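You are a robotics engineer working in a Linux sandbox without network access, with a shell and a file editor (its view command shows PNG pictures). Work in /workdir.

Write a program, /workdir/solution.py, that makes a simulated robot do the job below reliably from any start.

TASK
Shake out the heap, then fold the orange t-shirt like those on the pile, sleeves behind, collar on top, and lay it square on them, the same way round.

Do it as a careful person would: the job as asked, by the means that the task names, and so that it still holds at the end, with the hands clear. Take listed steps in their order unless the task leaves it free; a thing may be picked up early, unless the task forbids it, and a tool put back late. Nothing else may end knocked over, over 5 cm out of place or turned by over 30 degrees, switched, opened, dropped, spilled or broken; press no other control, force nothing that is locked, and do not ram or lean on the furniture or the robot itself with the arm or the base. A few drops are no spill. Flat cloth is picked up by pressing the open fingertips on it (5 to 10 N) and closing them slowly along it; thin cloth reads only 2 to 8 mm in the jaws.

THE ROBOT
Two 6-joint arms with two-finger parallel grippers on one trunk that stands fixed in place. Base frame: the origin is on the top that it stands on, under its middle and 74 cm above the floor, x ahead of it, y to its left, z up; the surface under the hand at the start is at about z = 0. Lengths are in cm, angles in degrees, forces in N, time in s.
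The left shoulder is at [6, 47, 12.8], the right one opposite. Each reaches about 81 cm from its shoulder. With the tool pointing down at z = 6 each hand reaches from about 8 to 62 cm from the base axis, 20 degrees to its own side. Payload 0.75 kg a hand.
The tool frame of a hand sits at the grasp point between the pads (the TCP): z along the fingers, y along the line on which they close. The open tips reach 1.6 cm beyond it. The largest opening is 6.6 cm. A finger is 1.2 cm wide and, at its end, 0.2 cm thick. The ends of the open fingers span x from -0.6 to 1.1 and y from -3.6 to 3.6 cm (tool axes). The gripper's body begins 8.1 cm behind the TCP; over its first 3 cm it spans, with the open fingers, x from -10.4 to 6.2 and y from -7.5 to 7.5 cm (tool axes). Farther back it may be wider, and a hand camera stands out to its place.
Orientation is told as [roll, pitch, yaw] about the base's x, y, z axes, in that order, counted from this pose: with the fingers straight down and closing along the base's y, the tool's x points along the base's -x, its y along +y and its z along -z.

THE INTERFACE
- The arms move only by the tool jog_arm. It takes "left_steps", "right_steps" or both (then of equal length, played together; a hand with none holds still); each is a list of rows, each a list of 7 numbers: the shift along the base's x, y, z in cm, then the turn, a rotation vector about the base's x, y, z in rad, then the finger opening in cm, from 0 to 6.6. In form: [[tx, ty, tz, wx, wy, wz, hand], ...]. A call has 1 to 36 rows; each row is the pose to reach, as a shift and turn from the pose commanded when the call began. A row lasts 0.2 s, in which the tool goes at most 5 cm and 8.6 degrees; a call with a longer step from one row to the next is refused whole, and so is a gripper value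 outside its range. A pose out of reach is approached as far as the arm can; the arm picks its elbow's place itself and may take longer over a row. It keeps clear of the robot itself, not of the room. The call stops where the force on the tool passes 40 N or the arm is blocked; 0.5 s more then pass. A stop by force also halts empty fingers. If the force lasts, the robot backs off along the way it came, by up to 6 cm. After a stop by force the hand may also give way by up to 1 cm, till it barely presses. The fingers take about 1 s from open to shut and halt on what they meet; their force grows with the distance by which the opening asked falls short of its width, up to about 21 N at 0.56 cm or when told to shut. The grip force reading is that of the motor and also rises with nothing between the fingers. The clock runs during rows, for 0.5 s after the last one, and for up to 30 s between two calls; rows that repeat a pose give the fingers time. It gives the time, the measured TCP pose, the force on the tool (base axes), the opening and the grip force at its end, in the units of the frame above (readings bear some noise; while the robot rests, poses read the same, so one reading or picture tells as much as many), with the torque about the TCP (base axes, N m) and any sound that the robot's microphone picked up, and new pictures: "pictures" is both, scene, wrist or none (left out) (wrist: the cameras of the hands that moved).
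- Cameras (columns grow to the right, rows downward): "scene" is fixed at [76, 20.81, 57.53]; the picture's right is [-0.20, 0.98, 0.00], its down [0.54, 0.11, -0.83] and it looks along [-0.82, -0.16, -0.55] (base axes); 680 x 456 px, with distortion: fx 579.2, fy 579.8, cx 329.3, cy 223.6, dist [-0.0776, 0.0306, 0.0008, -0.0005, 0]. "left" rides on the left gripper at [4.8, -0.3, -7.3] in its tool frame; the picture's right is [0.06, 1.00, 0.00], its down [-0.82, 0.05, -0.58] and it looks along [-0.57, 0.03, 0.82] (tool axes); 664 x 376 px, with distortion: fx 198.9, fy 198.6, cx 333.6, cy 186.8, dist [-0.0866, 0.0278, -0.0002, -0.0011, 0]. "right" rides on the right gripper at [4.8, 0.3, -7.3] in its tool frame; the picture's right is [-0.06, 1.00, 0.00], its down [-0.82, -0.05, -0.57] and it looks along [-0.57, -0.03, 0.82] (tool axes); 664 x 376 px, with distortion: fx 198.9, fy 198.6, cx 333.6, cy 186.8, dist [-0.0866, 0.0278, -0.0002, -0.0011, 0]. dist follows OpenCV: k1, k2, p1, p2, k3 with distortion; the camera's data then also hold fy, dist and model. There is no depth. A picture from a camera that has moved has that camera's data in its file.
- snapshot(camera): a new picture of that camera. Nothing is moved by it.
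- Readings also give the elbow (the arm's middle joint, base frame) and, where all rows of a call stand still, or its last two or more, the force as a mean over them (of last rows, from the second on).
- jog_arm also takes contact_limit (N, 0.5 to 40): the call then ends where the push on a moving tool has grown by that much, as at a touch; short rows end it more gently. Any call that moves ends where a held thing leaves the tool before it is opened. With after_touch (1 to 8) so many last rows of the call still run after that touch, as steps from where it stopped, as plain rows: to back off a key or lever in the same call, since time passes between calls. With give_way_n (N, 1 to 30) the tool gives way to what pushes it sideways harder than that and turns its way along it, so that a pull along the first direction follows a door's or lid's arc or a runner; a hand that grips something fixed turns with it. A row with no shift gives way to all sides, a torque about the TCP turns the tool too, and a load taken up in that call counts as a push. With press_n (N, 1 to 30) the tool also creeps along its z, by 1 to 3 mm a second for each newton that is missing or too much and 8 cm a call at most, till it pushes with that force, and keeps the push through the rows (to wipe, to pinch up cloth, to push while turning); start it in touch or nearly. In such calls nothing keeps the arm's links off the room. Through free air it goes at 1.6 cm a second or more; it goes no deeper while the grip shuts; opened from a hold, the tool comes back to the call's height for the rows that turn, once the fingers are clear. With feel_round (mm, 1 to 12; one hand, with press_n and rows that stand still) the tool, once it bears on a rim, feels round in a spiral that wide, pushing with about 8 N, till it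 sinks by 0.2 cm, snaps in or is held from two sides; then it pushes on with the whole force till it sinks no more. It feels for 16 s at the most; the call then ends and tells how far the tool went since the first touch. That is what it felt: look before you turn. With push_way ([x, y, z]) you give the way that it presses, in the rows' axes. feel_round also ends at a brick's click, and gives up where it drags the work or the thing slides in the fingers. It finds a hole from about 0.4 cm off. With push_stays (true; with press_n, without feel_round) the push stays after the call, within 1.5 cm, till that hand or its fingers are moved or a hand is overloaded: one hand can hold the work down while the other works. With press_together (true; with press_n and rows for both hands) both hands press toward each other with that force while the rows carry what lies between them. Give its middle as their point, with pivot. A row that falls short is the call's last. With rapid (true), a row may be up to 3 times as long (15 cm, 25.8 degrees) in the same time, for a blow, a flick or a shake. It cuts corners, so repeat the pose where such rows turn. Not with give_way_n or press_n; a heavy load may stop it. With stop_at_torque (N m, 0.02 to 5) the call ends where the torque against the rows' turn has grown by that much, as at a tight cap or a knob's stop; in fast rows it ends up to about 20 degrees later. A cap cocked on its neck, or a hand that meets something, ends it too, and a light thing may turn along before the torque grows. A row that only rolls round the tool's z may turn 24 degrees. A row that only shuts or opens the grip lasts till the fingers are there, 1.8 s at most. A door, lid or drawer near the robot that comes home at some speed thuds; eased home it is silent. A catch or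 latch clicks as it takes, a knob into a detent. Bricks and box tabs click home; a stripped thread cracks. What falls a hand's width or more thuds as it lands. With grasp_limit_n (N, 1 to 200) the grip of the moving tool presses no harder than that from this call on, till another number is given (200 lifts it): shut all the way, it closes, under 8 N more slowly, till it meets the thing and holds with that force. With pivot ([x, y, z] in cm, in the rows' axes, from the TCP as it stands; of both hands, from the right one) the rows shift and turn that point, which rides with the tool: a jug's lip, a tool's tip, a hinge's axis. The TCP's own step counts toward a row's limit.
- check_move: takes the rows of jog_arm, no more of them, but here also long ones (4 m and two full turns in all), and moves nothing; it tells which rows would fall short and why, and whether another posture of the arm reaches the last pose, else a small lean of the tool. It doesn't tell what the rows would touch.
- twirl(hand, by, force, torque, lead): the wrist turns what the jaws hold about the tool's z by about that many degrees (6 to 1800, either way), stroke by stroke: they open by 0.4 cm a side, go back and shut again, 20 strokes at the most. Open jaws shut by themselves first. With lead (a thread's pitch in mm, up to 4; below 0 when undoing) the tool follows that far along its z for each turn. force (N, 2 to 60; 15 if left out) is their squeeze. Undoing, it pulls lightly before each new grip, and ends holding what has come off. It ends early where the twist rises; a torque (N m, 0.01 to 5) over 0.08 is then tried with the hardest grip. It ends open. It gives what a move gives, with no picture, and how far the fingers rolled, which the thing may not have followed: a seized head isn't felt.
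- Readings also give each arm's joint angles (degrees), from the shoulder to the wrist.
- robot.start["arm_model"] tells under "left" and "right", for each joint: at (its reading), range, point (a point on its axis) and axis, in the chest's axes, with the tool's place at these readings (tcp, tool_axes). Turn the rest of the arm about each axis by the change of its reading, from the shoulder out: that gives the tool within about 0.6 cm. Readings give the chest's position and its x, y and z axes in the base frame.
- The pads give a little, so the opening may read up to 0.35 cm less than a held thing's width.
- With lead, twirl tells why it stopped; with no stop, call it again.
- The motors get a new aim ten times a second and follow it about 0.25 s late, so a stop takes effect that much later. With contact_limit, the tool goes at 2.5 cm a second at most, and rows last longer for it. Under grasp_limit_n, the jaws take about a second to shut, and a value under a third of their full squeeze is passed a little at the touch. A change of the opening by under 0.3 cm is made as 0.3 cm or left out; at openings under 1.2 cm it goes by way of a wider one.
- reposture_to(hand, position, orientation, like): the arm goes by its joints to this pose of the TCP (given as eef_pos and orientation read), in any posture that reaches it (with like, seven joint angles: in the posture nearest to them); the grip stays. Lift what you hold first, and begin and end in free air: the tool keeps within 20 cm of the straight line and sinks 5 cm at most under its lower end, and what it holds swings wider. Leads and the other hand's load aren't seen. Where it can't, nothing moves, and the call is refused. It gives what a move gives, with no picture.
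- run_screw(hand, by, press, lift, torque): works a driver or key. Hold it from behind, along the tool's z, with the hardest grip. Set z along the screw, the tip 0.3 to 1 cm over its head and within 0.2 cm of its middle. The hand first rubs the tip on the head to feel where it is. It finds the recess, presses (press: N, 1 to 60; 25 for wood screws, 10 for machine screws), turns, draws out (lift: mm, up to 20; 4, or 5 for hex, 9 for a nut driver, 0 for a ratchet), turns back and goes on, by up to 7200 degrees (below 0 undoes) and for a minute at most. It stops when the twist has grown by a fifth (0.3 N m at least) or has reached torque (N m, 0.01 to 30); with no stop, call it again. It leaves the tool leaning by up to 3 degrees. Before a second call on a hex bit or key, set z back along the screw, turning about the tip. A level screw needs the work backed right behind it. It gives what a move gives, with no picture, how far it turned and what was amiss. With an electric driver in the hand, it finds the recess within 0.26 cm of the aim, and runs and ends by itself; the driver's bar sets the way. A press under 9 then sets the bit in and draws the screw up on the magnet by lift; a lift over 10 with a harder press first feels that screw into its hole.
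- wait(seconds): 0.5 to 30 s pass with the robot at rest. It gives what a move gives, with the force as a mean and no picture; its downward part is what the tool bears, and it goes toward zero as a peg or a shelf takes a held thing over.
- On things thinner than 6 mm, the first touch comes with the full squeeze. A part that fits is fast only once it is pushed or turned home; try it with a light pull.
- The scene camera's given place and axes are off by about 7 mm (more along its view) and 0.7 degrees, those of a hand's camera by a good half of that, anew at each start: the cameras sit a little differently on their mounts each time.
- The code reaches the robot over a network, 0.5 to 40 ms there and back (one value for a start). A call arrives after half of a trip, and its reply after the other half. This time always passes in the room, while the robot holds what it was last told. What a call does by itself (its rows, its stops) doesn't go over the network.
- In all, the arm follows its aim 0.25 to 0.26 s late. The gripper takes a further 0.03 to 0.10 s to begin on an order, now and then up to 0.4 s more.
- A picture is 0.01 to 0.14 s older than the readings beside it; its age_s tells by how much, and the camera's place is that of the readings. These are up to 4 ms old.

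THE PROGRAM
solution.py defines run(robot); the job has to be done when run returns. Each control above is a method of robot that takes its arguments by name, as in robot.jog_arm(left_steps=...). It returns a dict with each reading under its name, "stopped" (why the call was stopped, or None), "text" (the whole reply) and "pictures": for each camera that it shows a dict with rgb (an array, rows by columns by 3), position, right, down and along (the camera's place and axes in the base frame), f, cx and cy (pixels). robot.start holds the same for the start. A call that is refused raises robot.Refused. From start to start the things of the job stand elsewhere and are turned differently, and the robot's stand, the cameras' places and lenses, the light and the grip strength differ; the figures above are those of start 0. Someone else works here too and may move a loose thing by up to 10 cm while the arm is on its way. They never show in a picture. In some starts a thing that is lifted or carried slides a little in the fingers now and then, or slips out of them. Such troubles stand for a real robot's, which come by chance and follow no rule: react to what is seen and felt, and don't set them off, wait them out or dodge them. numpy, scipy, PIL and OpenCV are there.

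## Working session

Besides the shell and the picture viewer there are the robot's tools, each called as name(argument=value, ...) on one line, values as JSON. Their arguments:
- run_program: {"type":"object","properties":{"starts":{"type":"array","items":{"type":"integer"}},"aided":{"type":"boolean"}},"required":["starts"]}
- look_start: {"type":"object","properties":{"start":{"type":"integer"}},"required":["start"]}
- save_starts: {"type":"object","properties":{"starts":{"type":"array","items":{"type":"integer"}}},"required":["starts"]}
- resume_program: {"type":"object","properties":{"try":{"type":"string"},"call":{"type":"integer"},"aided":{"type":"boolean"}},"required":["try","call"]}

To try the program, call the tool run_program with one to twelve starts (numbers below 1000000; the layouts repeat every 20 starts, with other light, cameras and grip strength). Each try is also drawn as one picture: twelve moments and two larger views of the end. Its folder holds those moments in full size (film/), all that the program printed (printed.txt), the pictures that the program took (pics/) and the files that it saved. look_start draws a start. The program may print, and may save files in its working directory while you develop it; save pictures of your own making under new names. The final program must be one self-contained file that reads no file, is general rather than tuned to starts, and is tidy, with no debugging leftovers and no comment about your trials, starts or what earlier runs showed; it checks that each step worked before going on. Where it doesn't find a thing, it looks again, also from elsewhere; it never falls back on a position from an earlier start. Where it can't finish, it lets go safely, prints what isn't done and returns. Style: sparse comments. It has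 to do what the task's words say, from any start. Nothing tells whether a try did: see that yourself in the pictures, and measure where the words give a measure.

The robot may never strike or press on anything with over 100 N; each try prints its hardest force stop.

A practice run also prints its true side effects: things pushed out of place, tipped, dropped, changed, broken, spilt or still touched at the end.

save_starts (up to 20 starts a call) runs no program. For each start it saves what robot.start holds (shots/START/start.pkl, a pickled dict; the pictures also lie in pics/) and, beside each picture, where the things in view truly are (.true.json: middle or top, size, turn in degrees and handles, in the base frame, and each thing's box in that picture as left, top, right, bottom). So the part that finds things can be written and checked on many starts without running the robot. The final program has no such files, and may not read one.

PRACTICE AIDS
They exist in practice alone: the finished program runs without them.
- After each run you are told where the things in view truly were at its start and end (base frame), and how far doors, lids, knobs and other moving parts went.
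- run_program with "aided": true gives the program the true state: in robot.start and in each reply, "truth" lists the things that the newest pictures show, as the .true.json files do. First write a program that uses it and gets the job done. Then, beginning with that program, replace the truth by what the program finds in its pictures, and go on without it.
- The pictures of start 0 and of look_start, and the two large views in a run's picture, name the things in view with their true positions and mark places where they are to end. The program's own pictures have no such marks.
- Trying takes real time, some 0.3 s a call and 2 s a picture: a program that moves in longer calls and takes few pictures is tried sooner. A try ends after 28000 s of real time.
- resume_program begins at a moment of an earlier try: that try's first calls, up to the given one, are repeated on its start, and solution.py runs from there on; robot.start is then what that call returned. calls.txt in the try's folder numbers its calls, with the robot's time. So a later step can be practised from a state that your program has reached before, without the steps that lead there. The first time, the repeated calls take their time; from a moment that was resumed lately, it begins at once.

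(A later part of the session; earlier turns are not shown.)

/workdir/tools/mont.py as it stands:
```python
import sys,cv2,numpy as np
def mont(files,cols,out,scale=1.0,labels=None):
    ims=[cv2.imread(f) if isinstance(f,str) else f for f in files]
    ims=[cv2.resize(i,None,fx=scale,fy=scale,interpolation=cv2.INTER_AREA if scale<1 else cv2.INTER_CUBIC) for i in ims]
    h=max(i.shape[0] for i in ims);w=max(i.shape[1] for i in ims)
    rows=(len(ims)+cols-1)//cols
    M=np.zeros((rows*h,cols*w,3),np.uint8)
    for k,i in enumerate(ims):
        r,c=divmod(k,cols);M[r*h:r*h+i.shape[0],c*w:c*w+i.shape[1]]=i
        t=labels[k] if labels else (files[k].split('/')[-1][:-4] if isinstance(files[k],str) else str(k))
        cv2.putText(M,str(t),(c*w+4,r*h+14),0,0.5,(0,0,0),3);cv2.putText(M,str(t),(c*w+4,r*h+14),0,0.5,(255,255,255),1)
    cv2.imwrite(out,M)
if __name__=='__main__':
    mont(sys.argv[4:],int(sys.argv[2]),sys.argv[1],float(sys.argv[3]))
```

```bash
cd /workdir && cat src/a_head.py src/b_arms.py src/e_job.py
```

```text
"""Shakes out the orange t-shirt, folds it and lays it on the pile of folded ones."""
import re
from collections import namedtuple
from contextlib import suppress
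from itertools import permutations

import cv2
import numpy as np
from scipy.optimize import least_squares
from scipy.spatial import cKDTree
from scipy.spatial.transform import Rotation

HANDS = ('left', 'right')
SIDE = {'left': 1, 'right': -1}
OTHER = {'left': 'right', 'right': 'left'}
UP = np.array([0.0, 0.0, 1.0])
LAST_START = 1100  # s on the robot's clock; no new attempt is begun later


class Trouble(Exception):
    """A step did not work; the job goes on from a new look."""


class Slip(Trouble):
    """The jaws do not hold the cloth."""


class Lost(Trouble):
    """No part of the shirt lies free on the table."""


# ---------------------------------------------------------------- geometry

def unit(degrees):
    return np.array([np.cos(np.radians(degrees)), np.sin(np.radians(degrees))])


def heading(d):
    return np.degrees(np.arctan2(d[1], d[0]))


def wrap(degrees, period=360):
    return (degrees + period / 2) % period - period / 2


def norm(v):
    return np.linalg.norm(v, axis=-1)


def at(xy, z):
    return np.array([xy[0], xy[1], z], float)


def place(pose, points):
    """From (along, across) of a pose (x, y, heading) to the base frame."""
    points = np.asarray(points, float)
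    return pose[:2] + points[..., :1] * unit(pose[2]) + points[..., 1:] * unit(pose[2] + 90)


def within(pose, xy):
    d = np.asarray(xy, float) - pose[:2]
    return np.stack([d @ unit(pose[2]), d @ unit(pose[2] + 90)], -1)


def rectangle(pose, length, width):
    return place(pose, np.array([[-1, -1], [1, -1], [1, 1], [-1, 1]]) * [length / 2, width / 2])


def resample(polygon, gap):
    p = np.r_[polygon, polygon[:1]]
    s = np.r_[0, np.cumsum(norm(np.diff(p, axis=0)))]
    t = np.arange(0, s[-1], gap)
    return np.c_[np.interp(t, s, p[:, 0]), np.interp(t, s, p[:, 1])]


# ---------------------------------------------------------------- arms

SHOULDER = {h: np.array([6, 47 * SIDE[h], 12.8]) for h in HANDS}
UPPER_ARM, FOREARM, WRIST, LONGEST = 30.59, 30.0, 19.97, 76.0
FINGERS_DOWN = np.diag([-1.0, 1.0, -1.0])
GRIPPER_BODY = np.array([[x, y, z] for x, y in ((-10.4, -3.5), (-10.4, 3.5), (6.2, -3.5), (6.2, 3.5),
                                                (-3, -7.5), (-3, 7.5), (3, -7.5), (3, 7.5)) for z in (-8.1, -12)])
TILTS = Rotation.from_rotvec([[0, 0, 0]] + [[*(np.radians(m) * unit(a)), 0] for m in range(2, 102, 2)
                                            for a in range(0, 360, 15)]).as_matrix()
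Way = namedtuple('Way', 'position rotation opening rows', defaults=(None, None, None, 1))


def tool(yaw, lean=0):
    """Jaws level and across the direction yaw, the fingers leaning forward along it."""
    return Rotation.from_euler('ZY', [yaw, -lean], degrees=True).as_matrix() @ FINGERS_DOWN


def azimuth(hand, p):
    return heading(np.asarray(p)[:2] - SHOULDER[hand][:2])


def turn_between(A, B):
    return Rotation.from_matrix(B @ A.T).as_rotvec()


def blend(a, b, share):
    turn = Rotation.from_rotvec(turn_between(a.rotation, b.rotation) * share).as_matrix()
    return Way(a.position + (b.position - a.position) * share, turn @ a.rotation,
               a.opening + (b.opening - a.opening) * share)


def subdivide(stages, step, turn):
    """Rows of at most this step and turn through stages that each hold a Way for every moving hand."""
    rows = stages[:1]
    for a, b in zip(stages, stages[1:]):
        n = max(max(norm(b[h].position - a[h].position) / step, b[h].rows,
                    np.degrees(norm(turn_between(a[h].rotation, b[h].rotation))) / turn) for h in b)
        n = int(np.ceil(n - 1e-6))
        rows += [{h: blend(a[h], b[h], i / n) for h in b} for i in range(1, n + 1)]
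    return rows


class Arm:
    """The joints of one arm. They stand off their readings by offsets that the hand's camera reveals."""

    def __init__(self, hand):
        self.side, self.shoulder, self.offsets = SIDE[hand], SHOULDER[hand], np.zeros(6)

    def joints(self, p, R):
        w = p - WRIST * R[..., 2] - self.shoulder
        swing = np.arctan2(w[..., 1], w[..., 0])
        bend = np.arccos(np.clip((norm(w) ** 2 - UPPER_ARM ** 2 - FOREARM ** 2) / (2 * UPPER_ARM * FOREARM), -1, 1))
        rise = np.arctan2(norm(w[..., :2]), w[..., 2])
        rise -= np.arctan2(FOREARM * np.sin(bend), UPPER_ARM + FOREARM * np.cos(bend))
        M = Rotation.from_euler('ZY', np.stack([swing, rise + bend], -1)).inv().as_matrix() @ R
        twist, roll = np.arctan2(M[..., 1, 2], M[..., 0, 2]), np.arctan2(M[..., 2, 1], -M[..., 2, 0])
        return np.degrees(np.stack([swing, rise, bend, twist, np.arccos(np.clip(M[..., 2, 2], -1, 1)), roll], -1))

    def pose(self, q):
        upper, fore = Rotation.from_euler('ZY', [[q[0], q[1]], [q[0], q[1] + q[2]]], degrees=True).as_matrix()
        R = fore @ Rotation.from_euler('ZYZ', q[3:], degrees=True).as_matrix()
        return self.shoulder + UPPER_ARM * upper[:, 2] + FOREARM * fore[:, 2] + WRIST * R[:, 2], R

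    def as_true(self, p, R):
        return self.pose(self.joints(p, R) + self.offsets)

    def as_read(self, p, R):
        return self.pose(self.joints(p, R) - self.offsets)

    def can_take(self, p, R, margin=0.0, partner=None):
        """Which of the rotations R the arm can take at p, keeping to its side of a partner hand."""
        swing, rise, bend, twist, pitch, roll = (self.joints(p, R) - self.offsets).T
        good = (swing * self.side > margin - 75) & (rise < 77) & (bend > 22 + 6 * margin) & (bend < 158)
        good &= (np.abs(twist) < 100) & (pitch > 13) & (pitch < 120 - 2 * margin) & (np.abs(roll) < 165 - 10 * margin)
        if partner is not None:
            gap = (partner - p) * [1, 1, 0]
            good &= (gap @ R @ GRIPPER_BODY.T).max(1) < norm(gap) * (norm(gap) / 2 - 0.5 - 0.5 * min(margin, 1))
        return good

    def nearest_rotation(self, p, R, partner=None):
        """R, leant as little as lets the arm reach p with room to spare; more is spared up high."""
        spare = np.clip((p[2] - 8) / 8, 0, 2.6)
        if self.can_take(p, R[None], spare, partner)[0]:
            return R
        tilted = R @ TILTS
        for margin in (spare, spare / 2, 0):
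            good = self.can_take(p, tilted, margin, partner)
            if good.any():
                return tilted[good.argmax()]
        raise Trouble('a pose is out of reach')

    def halfway(self, a, b):
        """A stop between two Ways, if the wrist has to roll the long way round."""
        first, last = self.joints(*a[:2]), self.joints(*b[:2])
        if abs(last[5] - first[5]) > 150:
            return blend(a, b, 0.5)._replace(rotation=self.pose((first + last) / 2)[1])


class Arms:
    """Moves the hands by their true poses."""

    def __init__(self, robot):
        self.robot, self.reading = robot, robot.start
        self.arm = {h: Arm(h) for h in HANDS}
        self.opening = {h: min(6.6, self.width(h)) if self.width(h) > 2.4 else 0.0 for h in HANDS}

    def read(self, hand):
        turn = Rotation.from_euler('xyz', self.reading[hand + '_orientation'], degrees=True)
        return np.array(self.reading[hand + '_eef_pos'], float), turn.as_matrix() @ FINGERS_DOWN

    def position(self, hand):
        return self.arm[hand].as_true(*self.read(hand))[0]

    def width(self, hand):
        return self.reading[hand + '_gripper_width']

    def plan(self, ways, step, turn):
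        """The rows, as the robot reads poses, with the tools leant where the reach asks for it."""
        stages = [{h: Way(*self.arm[h].as_true(*self.read(h)), self.opening[h]) for h in ways}]
        for k in range(max(map(len, ways.values()))):
            last, stage = stages[-1], {}
            for h, way in ways.items():
                goal = way[k] if k < len(way) else Way()
                stage[h] = Way(*(old if new is None else new for old, new in zip(last[h], goal)))
                stage[h] = stage[h]._replace(position=np.array(stage[h].position, float))
            halves = {h: self.arm[h].halfway(last[h], stage[h]) for h in ways}
            if any(halves.values()):
                stages.append({h: halves[h] or blend(last[h], stage[h], 0.5) for h in ways})
            stages.append(stage)
        rows = []
        for row in subdivide(stages, 0.96 * step, 0.92 * turn)[1:]:
            rows.append({})
            for h, (p, R, opening, _) in row.items():
                if norm(p - stages[0][h].position) > 0.01:
                    R = self.arm[h].nearest_rotation(p, R, row[OTHER[h]].position if len(row) == 2 else None)
                rows[-1][h] = Way(*self.arm[h].as_read(p, R), opening)
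        return rows

    def play(self, rows, step, turn, options):
        """Runs rows till one falls short; gives those that are left."""
        start = {h: Way(*self.read(h), self.opening[h]) for h in rows[0]}
        rows = subdivide([start] + rows, step, turn)[1:]
        while rows:
            part, rows = rows[:36], rows[36:]
            steps = {h + '_steps': [[*map(float, r[h].position - start[h].position),
                                     *map(float, turn_between(start[h].rotation, r[h].rotation)),
                                     float(np.clip(r[h].opening, 0, 6.6))] for r in part] for h in start}
            try:
                self.reading = self.robot.jog_arm(**steps, **options)
            except self.robot.Refused as refusal:
                raise Trouble(str(refusal))
            start = part[-1]
            self.opening.update({h: way.opening for h, way in start.items()})
            if self.reading['stopped']:
                raise (Slip if 'left the tool' in self.reading['stopped'] else Trouble)(self.reading['stopped'])
            short = re.search(r'out of reach.*?row (\d+)', self.reading['text'])
            if short:
                rest = part[int(short.group(1)):] + rows
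                return rest[min(2, len(rest) - 1):]

    def move(self, ways, step=4.7, **options):
        """Takes each hand through its list of Ways."""
        turn = 25 if options.get('rapid') else 8.5
        rows = self.plan(ways, step, turn)
        for _ in range(4):
            rows = self.play(rows, step, turn, options)
            if not rows:
                return self.reading
        raise Trouble('a pose is out of reach')

    def shift(self, shifts, **options):
        return self.move({h: [Way(self.position(h) + d)] for h, d in shifts.items()}, **options)

    def reposture(self, hand, position):
        """Frees an arm that its rows no longer move, by way of its joints."""
        with suppress(self.robot.Refused):
            self.reading = self.robot.reposture_to(hand=hand, position=list(map(float, position)), orientation=[0, 0, 0])


# ---------------------------------------------------------------- looking and handling

STANCE_ANGLES = np.array([(yaw, lean) for yaw in range(-180, 180, 6) for lean in (-24, -12, 0, 8, 16, 24, 30, 36, 42, 48)])
STANCES = np.array([tool(*angles) for angles in STANCE_ANGLES])
Touch = namedtuple('Touch', 'point rotation cost')
Sight = namedtuple('Sight', 'mask face_up')


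class Workplace:
    """Where the mat, the pile and the shirt are."""

    def __init__(self, robot):
        self.arms = Arms(robot)
        self.mat = self.pile = self.home = None
        self.lane = self.skew = 0.0

    def look(self, spots, inward=0, lean=0):
        ways = {h: [Way(spot, tool(-inward * SIDE[h], lean), 6.6)] for h, spot in spots.items()}
        pictures = self.arms.move(ways, pictures='wrist')['pictures']
        return [View(pictures[h], self.arms.arm[h], self.arms.read(h)) for h in spots]

    def look_over_mat(self):
        stops = [{'left': (25, self.lane + 14, 32), 'right': (18, self.lane - 14, 31)},
                 {'left': (41, self.lane + 14, 24), 'right': (46, self.lane - 14, 24)}]
        return [view for stop in stops[::1 if self.arms.position('left')[0] < 33 else -1] for view in self.look(stop)]

    def find_places(self):
        views = [View(self.arms.robot.snapshot(camera='scene')['pictures']['scene'])] + self.look_over_mat()
        views += self.look({h: (35, 14 * SIDE[h], 24) for h in HANDS}, 90, 30)
        for doubt in (4, 1, 0.6, 0.6):
            self.mat = calibrate(views, doubt=doubt)
            for arm in self.arms.arm.values():
                fit_offsets(arm, views)
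        above = self.find_pile()
        aside = self.look({'left': at(self.pile.pose[:2] - [7, 16], 30)})
        calibrate(aside, self.mat)
        self.pile = pile_in(above, print_height(above + aside, self.pile)) or self.pile

    def look_at(self, spot):
        views = self.look({'left': at(np.subtract(spot, [7, 0]), 37)})
        calibrate(views, self.mat)
        return views

    def find_pile(self):
        """Looks for the pile till it lies right under the camera; gives that view."""
        elsewhere = [(30, 34), (32, 18), (30, 46), (40, 32), (22, 28)]
        spot = self.pile.pose[:2] if self.pile else elsewhere.pop(0)
        for _ in range(9):
            views = self.look_at(spot)
            pile = pile_in(views, self.pile.height, self.pile.pose[2]) if self.pile else pile_in(views, 4.0)
            if pile and norm(pile.pose[:2] - spot) < 4.5:
                self.pile = self.pile._replace(pose=pile.pose) if self.pile else pile
                return views
            if not pile and not elsewhere:
                break
            spot = pile.pose[:2] if pile else elsewhere.pop(0)
        raise Trouble('the pile is not in view')

    def survey(self, z=0.6):
        views = self.look_over_mat()
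        calibrate(views, self.mat)
        things, white = from_above(views, z, self.pile)
        beside_pile = filled(rectangle(self.pile.pose, self.pile.length + 4.5, self.pile.width + 5))
        if any(area(thing & beside_pile) > 8 for thing in things) or len(things) > 1:
            with suppress(Trouble):
                self.find_pile()
                things, white = from_above(views, z, self.pile)
        if not things:
            raise Lost('the shirt is not in view')
        return Sight(things[0], area(white & shrink(things[0], disc(1))) > 6)


class Hands(Workplace):
    """Ways to handle cloth."""

    def parked(self, hand):
        return [Way(at(self.arms.position(hand), max(self.arms.position(hand)[2], 16))),
                Way((28, self.lane + 36 * SIDE[hand], 28), tool(-20 * SIDE[hand]))]

    def stance(self, hand, xy, yaw, partner=None, period=360, strict=1.0):
        """The best way to set a hand's tips on the cloth at xy, facing about yaw; None if there is none."""
        arm, spot = self.arms.arm[hand], at(xy, 0.3)
        partner = None if partner is None else at(partner, 0)
        good = arm.can_take(spot + UP, STANCES, 1, partner) & arm.can_take(spot + 7 * UP, STANCES, 0.3, partner)
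        body = spot + (GRIPPER_BODY - [0, 0, 1.6]) @ STANCES.transpose(0, 2, 1)
        across = within(self.mat, body[..., :2])[..., 1]
        beside = ((across < -self.mat[4] / 2 - 2) & (body[..., 2] < 9.5)) | ((across > self.mat[4] / 2 - 1) & (body[..., 2] < 6.5))
        good &= ~beside.any(1)
        cost = strict * np.abs(wrap(STANCE_ANGLES[:, 0] - yaw, period)) + 0.6 * np.abs(STANCE_ANGLES[:, 1])
        cost += 0.1 * np.abs(wrap(STANCE_ANGLES[:, 0] - azimuth(hand, xy)))
        best = np.where(good, cost, np.inf).argmin()
        return Touch(np.array(xy, float), STANCES[best], cost[best]) if good[best] else None

    def facing(self, p, q, strict=1.0):
        """Touches for both hands at two points, facing each other; None if they can't be had."""
        options = []
        for left, right in ((p, q), (q, p)):
            if left[1] > right[1] - 3:
                pair = {'left': self.stance('left', left, heading(right - left), right, strict=strict),
                        'right': self.stance('right', right, heading(left - right), left, strict=strict)}
                if all(pair.values()):
                    options.append(pair)
        return min(options, key=lambda pair: sum(t.cost for t in pair.values()), default=None)

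    def set_down(self, touches, opening, height=0.6):
        if not touches or not all(touches.values()):
            raise Trouble('the shirt is out of reach')
        ways, goals = {h: self.parked(h) for h in HANDS}, {}
        for h, t in touches.items():
            goals[h] = Way(at(t.point, height) - 1.6 * t.rotation[:, 2], t.rotation)
            ways[h] = [Way(at(self.arms.position(h), max(self.arms.position(h)[2], 12))),
                       Way(goals[h].position + 10 * UP, t.rotation, opening), Way(goals[h].position + 3 * UP)]
        self.arms.move(ways)
        self.arms.move({h: [goal] for h, goal in goals.items()}, step=2.5)

    def pinch(self, choices, opening=4.5, height=0.6):
        """Gathers the cloth between the fingertips, at one choice of touches after another; gives the places held."""
        for touches, push in zip(choices, (5, 7, 8)):
            self.set_down(touches, opening, height)
            for _ in range(3):
                with suppress(Slip):  # cloth that gathers in the closing jaws can pass for a slip
                    self.arms.move({h: [Way(rows=3), Way(opening=0, rows=5), Way()] for h in touches},
                                   press_n=push, grasp_limit_n=6)
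                    break
            with suppress(Slip):
                self.arms.shift({h: 3 * UP for h in touches}, step=1.6)
            if all(map(self.holds, touches)):
                return {h: touch.point for h, touch in touches.items()}
            self.arms.move({h: [Way(at(self.arms.position(h), height + 2)), Way(opening=opening)] for h in touches})
        raise Slip('the jaws catch no cloth')

    def holds(self, hand):
        return self.arms.opening[hand] < 1 and self.arms.width(hand) > 0.07

    def check_grip(self, hands):
        if not all(map(self.holds, hands)):
            raise Slip('the shirt slipped out of the jaws')

    def let_go(self, wipes):
        """Opens the jaws, wipes the cloth off them the given way and rises."""
        ways = {}
        for h, wipe in wipes.items():
            p, share = self.arms.position(h), 1.5 / max(norm(wipe), 1.5)
            # The hand gives way as it opens, so that the rear finger does not shove the cloth into a wave.
            ways[h] = [Way(p + at(share * wipe, 0.3), opening=3, rows=3), Way(p + at(wipe, 0.8), rows=4), Way(p + at(wipe, 12))]
        self.arms.move(ways)

    def carry_over(self, goals, wipe):
        """Takes what the hands hold over an arc to these points and leaves it there."""
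        ways, wipes = {}, {}
        for h, goal in goals.items():
            p = self.arms.position(h)
            d, angles = goal - p, np.linspace(0, np.pi, 11)[1:]
            ways[h] = [Way(p + d * (1 - np.cos(t)) / 2 + UP * 0.4 * norm(d) * np.sin(t)) for t in angles]
            wipes[h] = wipe * unit(heading(d))
        self.arms.move(ways)
        self.check_grip(goals)
        self.let_go(wipes)

    def shake(self, hands):
        ways = {h: [Way(self.arms.position(h) - depth * UP) for depth in (10, 10, 0, 0) * 2] for h in hands}
        self.arms.move(ways, step=14, rapid=True)
        self.check_grip(hands)

    def abreast(self, half, stops, line=None, **options):
        """Both hands, this far to either side of a line (else the lane), go through stops of (along, z, lean)."""
        line = np.array([0, self.lane, 0]) if line is None else line
        self.arms.move({h: [Way(at(place(line, [a, half * SIDE[h]]), z), tool(line[2] - 86 * SIDE[h], lean))
                            for a, z, lean in stops] for h in HANDS}, **options)

    def span(self):
        return norm(self.arms.position('left') - self.arms.position('right'))

    def stretch(self):
        """Draws the hands apart till the cloth between them is taut."""
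        for turn in range(8):
            hand, before = HANDS[turn % 2], self.span()
            self.arms.move({hand: [Way(rows=8)]}, press_n=2, push_way=[0, SIDE[hand], 0])
            if self.span() < before + 1.8 or self.span() > 44:
                break

    def shake_out(self, hand, choices, height=0.6):
        """Lifts the shirt by one point, shakes it and draws it out along the mat's diagonal."""
        self.pinch([{hand: touch} for touch in choices], height=height)
        side = SIDE[hand]
        top, far = (34, self.lane + 14 * side, 52), (58, self.lane + 14 * side, 45)
        near = (17, side * max(side * self.lane - 12, -12), 3.5)
        self.arms.move({hand: [Way(self.arms.position(hand) + 20 * UP), Way(top, tool(azimuth(hand, top), 60))]})
        self.shake([hand])
        self.arms.move({hand: [Way(far), Way(rows=2), Way(near, tool(-100 * side, 28))]})
        self.let_go({hand: np.zeros(2)})
        return np.array([near[:2], near[:2]])

    def hoist(self, half):
        self.abreast(half, [(30, 46, 55)])
        self.check_grip(HANDS)

    def print_shows(self):
        views = [View(self.arms.reading['pictures'][h], self.arms.arm[h], self.arms.read(h)) for h in HANDS]
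        things, white = from_above(views, 0.6, self.pile)
        return sum(area(white & shrink(thing, disc(1)) & (np.abs(GY - self.lane) < 9)) for thing in things) > 8

    def draw_down(self, half, outward, watch=False):
        """Shakes the hanging shirt and draws it down along the lane; if watched, it stops where the print comes up."""
        self.shake(HANDS)
        start, end, top = (62, 20, 38) if half > 16.2 else (8.5, 54.5, 43) if outward else (62, 14, 43)
        reach, way = LONGEST - np.clip(13.5 - half, 0, 3), np.sign(end - start)
        start = min(start, 6 + np.sqrt(reach ** 2 - (47 + abs(self.lane) - half) ** 2 - (44 - SHOULDER['left'][2]) ** 2))
        first, low = np.array([start, top, 50]), np.array([end - 5 * way, 4.5, 16])
        stops = [(30, 50, 55), (start + 7 * way, 49, 55)] + [(start, 45.5, 55)] * 3 + [first]
        if watch:
            self.abreast(half, stops + [first + 0.72 * (low - first)], pictures='wrist')
            if self.print_shows():
                self.hoist(half)
                return self.draw_down(half, not outward)
        self.abreast(half, ([] if watch else stops) + [low, (end, 2.4, 16)])
        return way

    def spread(self, choices, outward, face_down=False):
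        """Lifts the shirt by two points, draws it taut and lays it along the lane, to the robot or outward."""
        self.pinch(choices)
        half = self.span() / 2 - 0.3
        self.arms.shift({h: 9 * UP for h in HANDS})
        self.hoist(half)
        self.stretch()
        half = self.span() / 2 - 0.3
        self.hoist(half)
        way = self.draw_down(half, outward, face_down and half <= 16.2)
        held = np.array([self.arms.position(h)[:2] for h in HANDS])
        self.let_go({h: np.array([(4.5 if face_down else 2.5) * way, 0.8 * SIDE[h]]) for h in HANDS})
        return held

    def put_down(self):
        """Leaves whatever the hands hold on the mat, and raises them."""
        for _ in range(3):
            holding = [h for h in HANDS if self.holds(h)]
            with suppress(Trouble):
                if holding:
                    self.arms.move({h: [Way(at(self.arms.position(h), 34))] for h in HANDS})
                    self.abreast(np.clip(self.span() / 2, 7, 12), [(44, 30, 40), (24, 5, 28)],
                                 np.array([0, self.lane - 4 * SIDE[holding[0]] * (len(holding) == 1) - 2, 0]))
                self.arms.move({h: [Way(opening=4), Way(at(self.arms.position(h), 24))] for h in HANDS})
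                return
        for h in HANDS:
            self.arms.reposture(h, (30, self.lane + 20 * SIDE[h], 24))

    def push_pile(self, goal):
        """One push toward a pose, with the left hand's open fingers against a side of the pile."""
        pose = self.pile.pose
        self.home = pose if self.home is None else self.home
        d, turn = goal[:2] - pose[:2], wrap(goal[2] - pose[2])
        side = np.sign(d @ unit(pose[2] + 90))
        inward, pushes = pose[2] + 90 * side, np.ceil(norm(d) / 13)
        aside = np.clip(wrap(heading(d) - inward) - turn / 2, -25, 25)
        slant = np.clip(aside, -10, 10)
        run = np.clip(d @ unit(inward + turn / 2 + aside) / pushes, 1.5, 13)
        steer = np.clip(turn / 2 + 2 * (aside - slant) if pushes > 1 else turn + aside - slant, -1.6 * run, 1.6 * run)
        contact = np.array([-self.pile.width / 2 - 1, np.clip(-0.1 * slant - 2.2 * steer / run, -5, 5) - 0.7 * side])
        before, after = np.r_[pose[:2], inward], np.r_[pose[:2] + run * unit(inward + steer / 2 + slant), inward + steer]
        yaw, lean, start = pose[2] - 90 - self.skew, -9 * side, place(before, contact - [3.5, 0])
        with suppress(Trouble):
            self.arms.move({'right': self.parked('right'),
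                            'left': [Way(at(start, 16), tool(yaw, lean), 6.6), Way(at(start, 3))]})
            self.arms.move({'left': [Way(at(place(before, contact), 2.9)),
                                     Way(at(place(after, contact), 2.9), tool(yaw + steer, lean))]}, step=1.2)
            self.pile = self.pile._replace(pose=np.r_[after[:2], pose[2] + steer])
        back, meant = self.arms.position('left') - at(2.5 * unit(inward + steer), 0), self.pile.pose[2]
        self.arms.move({'left': [Way(back), Way(at(back, 18))]})
        self.find_pile()
        self.skew = np.clip(self.skew + 0.6 * wrap(self.pile.pose[2] - meant), -8, 8)

    def slide_pile(self, goal, retreat, near_enough=None):
        """Pushes the pile to a pose; where it arrives askew, it takes a new run from the side of retreat."""
        for _ in range(10):
            along, across = np.abs(within(goal, self.pile.pose[:2]))
            turn = abs(wrap(goal[2] - self.pile.pose[2]))
            if near_enough(self.pile.pose) if near_enough else across < 1.8 and along < 2.8 and turn < 13:
                return
            self.push_pile(goal if across > 1.5 else np.r_[place(goal, [0, 11 * retreat]), goal[2]])
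        raise Trouble('the pile could not be slid into place')

    def make_room(self):
        """Chooses the lane on which the shirt is worked, and slides the pile off it if need be."""
        edge = lambda: rectangle(*self.pile[:3])[:, 1].min()
        lack = self.mat[1] - 3.5 + 23 - edge()
        if lack > 4:
            with suppress(Trouble):
                self.find_pile()
                self.slide_pile(self.pile.pose + [0, lack + 2, 0], 1)
        self.lane = np.clip(min(0, edge() - 24.5), self.mat[1] - 3.5, self.mat[1] + 3.5)
```

```bash
cd /workdir && cat src/c_eyes.py src/d_shape.py src/f_steps.py
```

```text
# ---------------------------------------------------------------- cameras

TABLE_COLOUR = np.array([181, 162, 111])


def square(n):
    return np.ones((n, n), np.uint8)


def grow(mask, kernel):
    return cv2.dilate(mask.astype(np.uint8), kernel) > 0


def shrink(mask, kernel):
    return cv2.erode(mask.astype(np.uint8), kernel) > 0


def large_parts(mask, least):
    _, labels, stats, _ = cv2.connectedComponentsWithStats(mask.astype(np.uint8))
    return (stats[:, cv2.CC_STAT_AREA] > least)[labels] & mask


def balanced(colour):
    """The picture scaled so that the table round the mat has the same colour for every camera and light."""
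    hue, sat, val = cv2.split(cv2.cvtColor(colour, cv2.COLOR_RGB2HSV))
    mat = large_parts((hue > 190) & (hue < 240) & (sat > 0.15) & (val > 55), 1500)
    table = grow(mat, square(25)) & shrink((hue > 28) & (hue < 80) & (sat > 0.12) & (sat < 0.68) & (val > 70), square(3))
    return colour * np.float32(TABLE_COLOUR / np.median(colour[table], 0)) if table.sum() > 200 else colour


class View:
    """A picture with its colour classes and a camera pose that can be corrected."""

    def __init__(self, picture, arm=None, tool_pose=None):
        self.arm, self.tool_pose = arm, tool_pose
        self.rgb = np.ascontiguousarray(picture['rgb'])
        axes = np.array([picture['right'], picture['down'], picture['along']], float).T
        self.told = np.array(picture['position'], float), Rotation.from_matrix(axes).as_matrix()
        self.correct(np.zeros(6))
        self.K = np.array([[picture['f'], 0, picture['cx']], [0, picture.get('fy', picture['f']), picture['cy']], [0, 0, 1.0]])
        self.dist = np.array(picture.get('dist', [0] * 5), float)
        colour = balanced(cv2.GaussianBlur(self.rgb.astype(np.float32), (0, 0), 0.7))
        hue, sat, val = cv2.split(cv2.cvtColor(colour, cv2.COLOR_RGB2HSV))
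        dark = (val < 40) | ((val < 75) & (sat < 0.35))
        blue = (hue > 196) & (hue < 232) & (sat > 0.22) & ~dark
        table = (hue > 34) & (hue < 62) & (sat > 0.22) & (sat < 0.62) & (val > 70)
        self.orange = (hue > 10) & (hue < 32) & (sat > 0.54) & ~dark
        self.white = (sat < 0.3) & (val > 130) & ((hue < 100) | (sat < 0.12))
        grey = dark | (((val < 56) | ((sat < 0.66) & (val < 72)) | ((sat < 0.4) & (val < 125))) & ~blue & ~table)
        self.clear = ~grow(large_parts(grow(shrink(grey, square(3)), square(3)), 1500), square(13))
        blueness = (colour[..., 2] + 2) / (colour[..., 0] + colour[..., 2] + 4)
        self.rim = self.mat_rim(large_parts(blue, 400), table, self.orange | dark, blueness)

    def expected(self):
        """The camera's pose by the readings and by what is known of its arm's offsets."""
        if not self.arm:
            return self.told
        p, R = self.arm.as_true(*self.tool_pose)
        turn = R @ self.tool_pose[1].T
        return p + turn @ (self.told[0] - self.tool_pose[0]), turn @ self.told[1]

    def correct(self, error, pose=None):
        p, R = pose or self.expected()
        self.p, self.R = p + error[3:], Rotation.from_rotvec(error[:3]).as_matrix() @ R

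    def mat_rim(self, mat, table, other, tone):
        """Rays, in the camera's axes, to the border between the mat and the table."""
        near = grow(mat, square(11))
        if (near & table).sum() < 50:
            return np.zeros((0, 3))
        level = (np.median(tone[mat]) + np.median(tone[near & table])) / 2
        inner = (tone > level) & near
        edge = inner & ~shrink(inner, square(3)) & ~grow(other, square(7))
        edge &= grow(shrink(mat, square(3)), square(7)) & grow(shrink(table, square(3)), square(7))
        v, u = np.nonzero(edge)
        if len(u) < 20:
            return np.zeros((0, 3))
        pick = np.linspace(0, len(u) - 1, min(len(u), 300)).astype(int)
        u, v = u[pick], v[pick]
        slope = np.stack([g[v, u] for g in np.gradient(tone)[::-1]], 1)
        offset = slope * ((level - tone[v, u]) / (norm(slope) ** 2 + 1e-6))[:, None]
        pixels = np.c_[u, v] + np.clip(offset, -1.5, 1.5)
        xy = cv2.undistortPointsIter(pixels.reshape(-1, 1, 2), self.K, self.dist, None, None, (3, 30, 1e-6))
        rays = np.c_[xy.reshape(-1, 2), np.ones(len(u))]
        return rays / norm(rays)[:, None]

    def project(self, points):
        q = (points - self.p) @ self.R
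        depth = np.maximum(q[..., 2], 1e-3)
        x, y = q[..., 0] / depth, q[..., 1] / depth
        r2 = np.minimum(x * x + y * y, 25)
        k1, k2, p1, p2, k3 = self.dist
        radial = 1 + r2 * (k1 + r2 * (k2 + r2 * k3))
        u = self.K[0, 0] * (x * radial + 2 * p1 * x * y + p2 * (r2 + 2 * x * x)) + self.K[0, 2]
        v = self.K[1, 1] * (y * radial + p1 * (r2 + 2 * y * y) + 2 * p2 * x * y) + self.K[1, 2]
        return np.clip(u, -1e4, 1e4).astype(np.float32), np.clip(v, -1e4, 1e4).astype(np.float32)


def rim_error(view, mat):
    """Angle from each rim ray to the nearest side of the mat (x, y, heading, length, width)."""
    corners = np.c_[rectangle(mat, *mat[3:]), np.zeros(4)] - view.p
    normals = np.cross(np.roll(corners, -1, 0), corners)
    return (view.rim @ view.R.T @ (normals / norm(normals)[:, None]).T).min(1)


def calibrate(views, mat=None, doubt=0.8):
    """Corrects the cameras' poses by the mat's rim; a mat that isn't given is found as well."""
    known = mat is not None
    if not known:
        rim = []
        for view in views:
            rays = view.rim @ view.R.T
            rays = rays[rays[:, 2] < -0.4]
            rim.append((view.p - rays * (view.p[2] / rays[:, 2:]))[:, :2])
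        rim = np.concatenate(rim)
        if len(rim) < 200:
            raise Trouble('the mat is not in view')
        low, high = np.percentile(rim, [4, 96], 0)
        mat = np.r_[(low + high) / 2, 0, high - low]
    doubts = [np.repeat([np.radians(doubt if view.arm else 0.5), 0.5], 3) for view in views]
    prior = np.r_[np.full(5, 1e10 if known else 1e-2), np.concatenate(doubts) ** -2.0]
    poses = {view: view.expected() for view in views}
    first = np.r_[mat, np.zeros(6 * len(views))]
    x = first.copy()

    def error(view, y):
        view.correct(y[5:], poses[view])
        return rim_error(view, y[:5])

    for scale in [0.06] * 4 + [0.02] * 4 + [0.006] * 3 + [0.002] * 3:
        H, g = np.diag(prior), prior * (x - first)
        for i, view in enumerate(views):
            k = np.r_[0:5, 5 + 6 * i:11 + 6 * i]
            r = error(view, x[k])
            J = np.array([error(view, x[k] + d) - r for d in np.eye(11) * 1e-5]).T * 1e5
            weight = 0.2 / min(scale, 0.006) ** 2 / (1 + (r / scale) ** 2) ** 2
            H[np.ix_(k, k)] += J.T @ (J * weight[:, None])
            g[k] += J.T @ (weight * r)
        x -= np.linalg.solve(H, g)
    for view, found in zip(views, x[5:].reshape(-1, 6)):
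        view.correct(found)
    return x[:5]


def fit_offsets(arm, views):
    """Gives an arm the joint offsets that best explain the corrected poses of its camera."""
    def misfit(offsets):
        arm.offsets = offsets
        poses = [(view, *view.expected()) for view in views if view.arm is arm]
        errors = [np.r_[(p - view.p) / 0.3, np.degrees(turn_between(R, view.R)) / 0.4] for view, p, R in poses]
        return np.concatenate(errors + [offsets / [1.2, 0.7, 0.7, 5, 3, 3]])

    arm.offsets = least_squares(misfit, arm.offsets + 0.1).x


# ---------------------------------------------------------------- the table from above

CELL = 0.2
GX, GY = np.meshgrid(np.arange(72, -2, -CELL), np.arange(62, -44, -CELL), indexing='ij')
Block = namedtuple('Block', 'pose length width height')


def to_xy(cells):
    return np.array([GX[0, 0], GY[0, 0]]) - np.asarray(cells, float)[..., ::-1] * CELL


def to_cells(xy):
    return ((np.array([GX[0, 0], GY[0, 0]]) - xy) / CELL)[..., ::-1]


def disc(radius):
    n = 2 * round(radius / CELL) + 1
    return cv2.getStructuringElement(cv2.MORPH_ELLIPSE, (n, n))


def filled(polygon):
    mask = np.zeros(GX.shape, np.uint8)
    cv2.fillPoly(mask, [np.round(to_cells(polygon) * 8).astype(np.int32)], 1, shift=3)
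    return mask > 0


def area(mask):
    return mask.sum() * CELL ** 2


def points(mask):
    return np.c_[GX[mask], GY[mask]]


def outline(mask, gap=0.5):
    """Counter-clockwise points round the largest part of a mask."""
    contour = max(cv2.findContours(mask.astype(np.uint8), cv2.RETR_EXTERNAL, cv2.CHAIN_APPROX_NONE)[0], key=len)
    xy = to_xy(contour[:, 0])
    return resample(np.mean([np.roll(xy, k, 0) for k in range(-2, 3)], 0), gap)


def parts(mask):
    """The larger parts of a mask with their holes filled, largest first."""
    contours = cv2.findContours(mask.astype(np.uint8), cv2.RETR_EXTERNAL, cv2.CHAIN_APPROX_NONE)[0]
    found = [filled(to_xy(c[:, 0])) for c in contours if cv2.contourArea(c) * CELL ** 2 > 50]
    return sorted(found, key=area, reverse=True)


def warp(view, z):
    layers = np.dstack([view.orange, view.white, view.clear]).astype(np.float32)
    return cv2.remap(layers, *view.project(np.dstack([GX, GY, np.full_like(GX, z)])), cv2.INTER_LINEAR)


def hidden_by(view, pile, z):
    foot = rectangle(pile.pose, pile.length + 2.5, pile.width + 3)
    top = view.p[:2] + (foot - view.p[:2]) * (view.p[2] - z) / (view.p[2] - pile.height)
    return filled(cv2.convexHull(np.r_[foot, top].astype(np.float32))[:, 0])


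def from_above(views, z, pile=None):
    """The orange things on the plane z and the white print, from the steepest views."""
    total, shares = np.zeros(GX.shape), np.zeros(GX.shape + (2,))
    for view in views:
        layers = warp(view, z)
        seen = layers[..., 2] > 0.99
        if pile:
            seen &= ~hidden_by(view, pile, z)
        height = view.p[2] - z
        steep = height ** 2 / (height ** 2 + (GX - view.p[0]) ** 2 + (GY - view.p[1]) ** 2)
        inside = cv2.distanceTransform(seen.astype(np.uint8), cv2.DIST_L2, 3)
        weight = np.minimum(inside / 10, 1) * steep ** 6 / height ** 2
        total += weight
        shares += layers[..., :2] * weight[..., None]
    orange, white = np.moveaxis(shares, 2, 0) / np.maximum(total, 1e-15)
    cloth = grow(shrink(orange > 0.5, disc(0.3)), disc(0.3))
    cloth |= (orange + white > 0.5) & shrink(grow(cloth, disc(4)), disc(4))
    cloth = shrink(grow(cloth, disc(0.3)), disc(0.3))
    return parts(cloth), white > 0.4


def block_round(mask, angle, height):
    """The least rectangle round a mask, headed as near to the given angle as can be."""
    centre, sides, found = cv2.minAreaRect(outline(mask).astype(np.float32))
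    turned = angle + wrap(found - angle, 90)
    length, width = sides if abs(wrap(turned - found, 180)) < 45 else sides[::-1]
    return Block(np.r_[centre, wrap(turned)], length, width, height)


def fill_of(mask, block):
    return area(mask) / (block.length * block.width)


def pile_in(views, height, angle=None):
    """The pile, if in view: the orange rectangle with a print on it, headed about angle, else away from the print."""
    things, white = from_above(views, height)
    found = []
    for thing in things:
        for core in parts(shrink(thing, disc(4))):
            top = thing & grow(core, disc(5.5))
            mark = white & shrink(top, disc(0.6))
            if area(mark) > 8 and area(top) < 680:
                away = heading(points(top).mean(0) - points(mark).mean(0))
                block = block_round(top, away if angle is None else angle, height)
                found.append((fill_of(top, block), block))
    fill, pile = max(found, key=lambda f: f[0], default=(0, None))
    return pile if fill > 0.78 else None


def print_height(views, pile):
    """The height at which two views see the pile's print at the same place."""
    top = filled(rectangle(pile.pose, pile.length - 3, pile.width - 5))
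    marks = [(warp(view, pile.height)[..., 1] > 0.4) & top for view in views]
    if min(map(area, marks)) < 8:
        return pile.height
    spots = [points(mark).mean(0) for mark in marks]
    slopes = [(view.p[:2] - spot) / (view.p[2] - pile.height) for view, spot in zip(views, spots)]
    d = slopes[0] - slopes[1]
    return pile.height + np.clip((spots[1] - spots[0]) @ d / (d @ d), -3, 3)


def print_on(views, block):
    """The points of the print on top of a block, in its axes."""
    top = filled(rectangle(block.pose, block.length - 3, block.width - 3))
    return within(block.pose, points(from_above(views, block.height)[1] & top))


def collar_offset(mark, model, length):
    """How far a shirt's collar lies from that of a model shirt, as told by the shift and turn of their prints."""
    tree, centred = cKDTree(model - model.mean(0)), mark - mark.mean(0)
    turn = min(np.arange(-30, 31, 1.5), key=lambda a: tree.query(within(np.array([0, 0, a]), centred))[0].mean())
    return mark.mean(0) - model.mean(0) + (length / 2 - model[:, 0].mean()) * (unit(turn) - [1, 0])

# ---------------------------------------------------------------- the shirt's shape

# Neck, collar, shoulder, cuff (two corners), armpit and hem, as (toward the collar, across).
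HALF_PATTERN = np.array([[21, 0], [21.8, 4.7], [16.3, 12.5], [10.5, 23], [3.8, 18.3], [4.8, 14.8], [-21.8, 14.8]])
# What must be covered before folding: the sleeves' ends and the hem's corners may be turned in.
HALF_CORE = np.array([[19, 0], [20, 4.7], [15.2, 11.5], [11, 14.5], [4, 13], [-16, 13], [-19.5, 9]])
PATTERN, CORE = (np.r_[half, half[:0:-1] * [1, -1]] for half in (HALF_PATTERN, HALF_CORE))


def match_pattern(mask):
    """The pose in which the flat shirt's outline best fits round the mask, and how well (1: wholly)."""
    coarse = cv2.resize(mask.astype(np.float32), None, fx=0.25, fy=0.25, interpolation=cv2.INTER_AREA)
    cell, r = 4 * CELL, 40
    best = (-np.inf, None)
    for angle in range(0, 360, 4):
        shape = np.zeros((2 * r + 1, 2 * r + 1), np.uint8)
        corners = r - place(np.array([0, 0, angle]), PATTERN)[:, ::-1] / cell
        cv2.fillPoly(shape, [np.round(corners * 8).astype(np.int32)], 255, cv2.LINE_AA, 3)
        shape = shape.astype(np.float32) / 255
        soft = cv2.GaussianBlur(shape, (0, 0), 1.5)
        edges = -cv2.Laplacian(soft, cv2.CV_32F)
        kernel = edges / (edges * shape).sum() + np.minimum(2 * soft, 1) * cell ** 2 / 500
        scores = cv2.filter2D(coarse, -1, kernel, borderType=cv2.BORDER_CONSTANT) - area(mask) / 500
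        _, score, _, where = cv2.minMaxLoc(scores)
        if score > best[0]:
            best = score, np.r_[to_xy(np.array(where) * 4 + 1.5), angle]
    score, pose = best
    model = resample(PATTERN, 0.25)
    normals = (np.roll(model, -1, 0) - np.roll(model, 1, 0))[:, ::-1] * [1, -1]
    normals /= norm(normals)[:, None]
    tree, seen = cKDTree(model), outline(mask, 1.0)
    for _ in range(6):
        q = within(pose, seen)
        distance, i = tree.query(q)
        n, weight = normals[i], 1 / (1 + (distance / 1.5) ** 2) ** 2
        J = np.c_[n, q[:, 0] * n[:, 1] - q[:, 1] * n[:, 0]]
        e = np.linalg.solve(J.T @ (J * weight[:, None]) + np.diag([0.5, 0.5, 50]), J.T @ (weight * ((q - model[i]) * n).sum(1)))
        pose = np.r_[place(pose, e[:2]), wrap(pose[2] + np.degrees(e[2]))]
    return pose, score


Tip = namedtuple('Tip', 'point inward angle')


def tips(mask):
    """The corners of a mask's outline, and plain points of its edges between them."""
    o = outline(mask)
    before, after = np.roll(o, 8, 0) - o, np.roll(o, -8, 0) - o
    angle = (heading(before.T) - heading(after.T)) % 360
    found, free = [], angle < 200
    for i in np.argsort(angle):
        if free[i]:
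            found.append(Tip(o[i], unit(heading(after[i]) + angle[i] / 2), angle[i]))
            free[(i + np.arange(-9, 10)) % len(o)] = False
    return found


def flaws(mask, pose):
    """The area that the flat shirt would cover and doesn't (the collar's counts more), and the area beyond it."""
    bare = within(pose, points(filled(place(pose, CORE)) & ~mask))
    missing = np.where((bare[:, 0] > 10) & (np.abs(bare[:, 1]) < 8), 4, 1).sum() * CELL ** 2
    return missing, area(mask & ~grow(filled(place(pose, PATTERN)), disc(2.5)))


def sleeve(mask, pose, side):
    """Where the cloth that stands out beside the chest lies along the shirt, cell by cell."""
    along, across = within(pose, points(mask)).T
    return along[(side * across > 15.3) & (along > 0)]


def hems(mask):
    """The corners of straight edges that are as long as the hem and have square sides."""
    found, rim = [tip for tip in tips(mask) if tip.angle < 130], outline(mask)
    for a, b in permutations(found, 2):
        length = norm(b.point - a.point)
        if 25 < length < 32:
            pose = np.r_[(a.point + b.point) / 2, heading(b.point - a.point) + 90]
            along, across = within(pose, rim).T
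            edge, sides = (np.abs(across) < length / 2 - 4) & (along < 18), (along > 4) & (along < 17)
            if edge.any() and sides.any() and along.min() > -2.5 and np.abs(along[edge]).max() < 3.2 \
                    and np.abs(np.abs(across[sides]) - length / 2 - 0.7).max() < 2.7:
                yield a, b


def extent(mask, pose, axis, where):
    """The least and the greatest reach of a mask along one axis of a pose, at a place on the other axis."""
    q = within(pose, points(mask))
    line = q[np.abs(q[:, 1 - axis] - where) < 0.8, axis]
    if not len(line):
        raise Trouble('the shirt does not lie as it should')
    return np.percentile(line, [0.5, 99.5])


# ---------------------------------------------------------------- opening the shirt out

def distance_to_segment(xy, ends):
    d = ends[1] - ends[0]
    share = np.clip((xy - ends[0]) @ d / (d @ d + 1e-9), 0, 1)
    return norm(xy - ends[0] - share * d)


def tip_near(found, xy):
    return min(found, key=lambda tip: norm(tip.point - xy) + tip.angle / 25)


class Opener(Hands):
    """Takes the shirt up by ever better points, at last by its sleeves and its hem, till it lies flat, face down."""

    def __init__(self, robot):
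        super().__init__(robot)
        self.taken = []
        self.chance = np.random.default_rng(0)

    def free_tips(self, mask):
        room = np.array([self.pile.length, self.pile.width]) / 2 + 3.5
        return [tip for tip in tips(mask) if (np.abs(within(self.pile.pose, tip.point)) > room).any()]

    def whim(self):
        """Varies the choice of holds more and more, so that no poor hold is taken for ever."""
        return self.chance.normal() * np.clip(len(self.taken) - 3, 0, 8) / 8

    def take_tip(self, mask, held):
        """Shakes the shirt out by the sharpest tip that lies far from where it was last held."""
        def worth(tip):
            return (0 if held is None else distance_to_segment(tip.point, held)) - tip.angle / 5 + 4 * self.whim()

        for tip in sorted(self.free_tips(mask), key=worth, reverse=True):
            choices = {h: [self.stance(h, tip.point + inset * tip.inward, heading(tip.inward), period=180, strict=0.3)
                           for inset in (1.8, 3.2)] for h in HANDS}
            able = [h for h in HANDS if choices[h][0]]
            if able:
                hand = min(able, key=lambda h: choices[h][0].cost + norm(tip.point - SHOULDER[h][:2]))
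                self.taken.append('tip')
                return self.shake_out(hand, choices[hand])
        raise Lost('no tip of the shirt is within reach')

    def pairs(self, sight, pose, score, held):
        """Kinds of hold with their two tips, the most promising first."""
        found, size = self.free_tips(sight.mask), area(sight.mask)
        if self.taken[-2:] != ['hem'] * 2 or (sight.face_up and score > 0.6):
            for a, b in hems(sight.mask):
                if score < 0.45 or within(pose, (a.point + b.point) / 2)[0] < -13:
                    yield 'hem', a, b
            if found and held is not None and self.taken[-1] == 'hem' and size > 950:
                yield 'hem', *(tip_near(found, xy) for xy in held)
        sharp = [tip for tip in found if tip.angle < 150]
        if sharp and self.taken[-2:] != ['sleeves'] * 2 and self.taken[-1] != 'tip' and score > 0.32 and size > 600:
            cuffs = place(pose, [[9, 22], [9, -22]])
            a, b = (tip_near(sharp, cuff) for cuff in cuffs)
            off, length = norm(cuffs - [a.point, b.point]).max(), norm(a.point - b.point)
            if (off < 6 and length > 34) or (score > 0.45 and off < 10 and length > 31):
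                yield 'sleeves', a, b
        if found and held is not None and self.taken[-4:] != ['far'] * 4 and (size > 480 or self.taken[-1] == 'tip'):
            ends = [tip_near(found, xy) for xy in held]
            found.sort(key=lambda tip: tip.angle / 12 - distance_to_segment(tip.point, held) + 3 * self.whim())
            for far in found[:3]:
                for end in sorted(ends, key=lambda tip: norm(tip.point - far.point)):
                    if norm(end.point - far.point) > 21:
                        yield 'far', far, end

    def open_further(self, sight, pose, score, held):
        """Takes the shirt up and lays it down once more; gives the points at which it was let go."""
        for kind, a, b in self.pairs(sight, pose, score, held) if self.taken else ():
            insets, strict = ((2.2, 3.4), 1.0) if kind == 'hem' else ((1.8, 3.2), 0.5)
            choices = [self.facing(a.point + inset * a.inward, b.point + inset * b.inward, strict) for inset in insets]
            if choices[0]:
                self.taken.append(kind)
                left, right = (choices[0][h].point for h in HANDS)
                lies_beyond = (points(sight.mask).mean(0) - right) @ unit(heading(left - right) - 90) > 0
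                return self.spread(choices, outward=lies_beyond == sight.face_up, face_down=kind == 'hem')
        return self.take_tip(sight.mask, held)

    def open_out(self):
        held = None
        while self.arms.reading['t'] < LAST_START:
            self.make_room()
            sight = self.survey()
            pose, score = match_pattern(sight.mask)
            missing, extra = flaws(sight.mask, pose)
            placed = abs(wrap(pose[2], 180)) < 20 and abs(pose[0] - 35) < 7 and abs(pose[1] - self.lane) < 6
            slack = 6 * min(self.taken.count('hem'), 4)
            flat = missing < 32 + slack and extra < 15 and area(sight.mask) > 1240 - 2 * slack
            sleeves_out = min(len(sleeve(sight.mask, pose, side)) for side in (1, -1)) * CELL ** 2 > 14.5 - slack / 4
            if self.taken and placed and flat and sleeves_out and not sight.face_up:
                return sight.mask, pose
            held = self.open_further(sight, pose, score, held)
        raise Trouble('the shirt could not be spread out flat')
```

```bash
cd /workdir && cat tools/steps.sh; cat tools/seq.py; tools/steps.sh 042 | cut -c1-400; K=54,69 python3 tools/seq.py '042_*' 0.5
```

```text
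#!/bin/bash
cd /workdir; for d in $(ls -d runs/$1_* | sort -t t -k3 -n); do echo -n "${d##*start}: "; grep -E '^(STEP|TROUBLE|LAID|WATCH True|FOLD|CRASH)' $d/log.txt | awk '{ if ($1=="STEP") printf "%s ", $3; else if ($1=="TROUBLE") {s=$0; sub(/TROUBLE /,"",s); sub(/the (shirt|pile) /,"",s); printf "<%s> ", substr(s,1,52)} else if ($1=="FOLD") printf "f"; else printf " %s ", $1}'; echo; done
# usage: seq.py RUNGLOB [scale] ; env K=starts, A/B = first/last survey, COLS
import sys,glob,pickle,os
sys.path[:0]=['tools']
from mont import mont
for f in 'a_head b_arms c_eyes d_shape'.split(): exec(open(f'src/{f}.py').read())
E=os.environ.get; rows=[]
for d in sorted(glob.glob('runs/'+sys.argv[1]),key=lambda s:(s.split('_start')[0],int(s.split('start')[1]))):
    k=d.split('start')[1]
    if E('K') and k not in E('K').split(','): continue
    r=[]
    for f in sorted(glob.glob(d+'/o[0-9]*.pkl'))[int(E('A',0)):int(E('B',99))]:
        D=pickle.load(open(f,'rb')); im=cv2.imread(f[:-3]+'png')
        c=lambda p: tuple(int(v) for v in np.round(to_cells(np.array(p[:2],float))))
        if D['score']>.5: cv2.polylines(im,[np.round(to_cells(place(D['pose'],PATTERN))).astype(np.int32)],True,(0,255,0))
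        if D.get('truth') and not E('NT'):
            for i,p in enumerate(D['truth']['own_corners']+[D['truth']['neck']]): cv2.putText(im,'HHSSN'[i],tuple(np.array(c(p))+[-4,4]),0,.45,(0,0,0),2)
        for m in D['marks']:
            if m[0]=='line': cv2.arrowedLine(im,c(m[1]),c(m[2]),(0,255,255),1)
            else: cv2.line(im,c(m[1]-2.2*m[2]),c(m[1]+2.2*m[2]),(255,255,255) if m[0]=='left' else (255,255,0),2)
        y0=c([0,D['lane']])[0]
        r.append((im[25:335,y0-150:y0+150],f"{k} {os.path.basename(f)[1:4]} {D['score']:.2f} {area(D['mask']):.0f}"))
    rows.append(r)
n=max(len(r) for r in rows)
if E('COLS'): a=sum(rows,[]); n=int(E('COLS'))
else: a=sum([r+[(np.zeros((10,10,3),np.uint8),'')]*(n-len(r)) for r in rows],[])
mont([x[0] for x in a],n,'v/a.png',float(sys.argv[2]) if len(sys.argv)>2 else .7,[x[1] for x in a])
52: tip far sleeves  WATCH hem fffff LAID <Trouble('does not lie square on the pile')> tip far hem fffff<Trouble('is not folded neatly')> 
53: tip far far sleeves hem ffff LAID <Trouble('does not lie square on the pile')> tip far far fffff LAID <Trouble('does not lie square on the pile')> 
54: tip far far far far tip far far far far tip far sleeves hem ffffff LAID 
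55: tip far hem fffff LAID 
56: tip far sleeves  WATCH hem fffff LAID <Trouble('does not lie square on the pile')> tip far far <Trouble('could not be spread out flat')> 
57: tip far sleeves hem ffffff<Trouble('is not folded neatly')> tip far far sleeves sleeves  WATCH hem <Trouble('could not be spread out flat')> 
58: tip far sleeves sleeves far far sleeves hem ffff LAID <Trouble('does not lie square on the pile')> tip far <Trouble('could not be spread out flat')> 
59: tip far far far far hem hem ffff LAID <Trouble('does not lie square on the pile')> tip far <Trouble('could not be spread out flat')> 
60: tip far sleeves hem fffff LAID <Trouble('does not lie square on the pile')> tip far tip far <Trouble('could not be spread out flat')> 
61: tip far hem ffff LAID <Trouble('does not lie square on the pile')> tip far hem ffff LAID <Trouble('does not lie square on the pile')> 
62: tip far far far far sleeves  WATCH hem ffff LAID 
69: tip far hem fffffff<Trouble('is not folded neatly')> tip far far far far tip far far <Trouble('could not be spread out flat')> 
```

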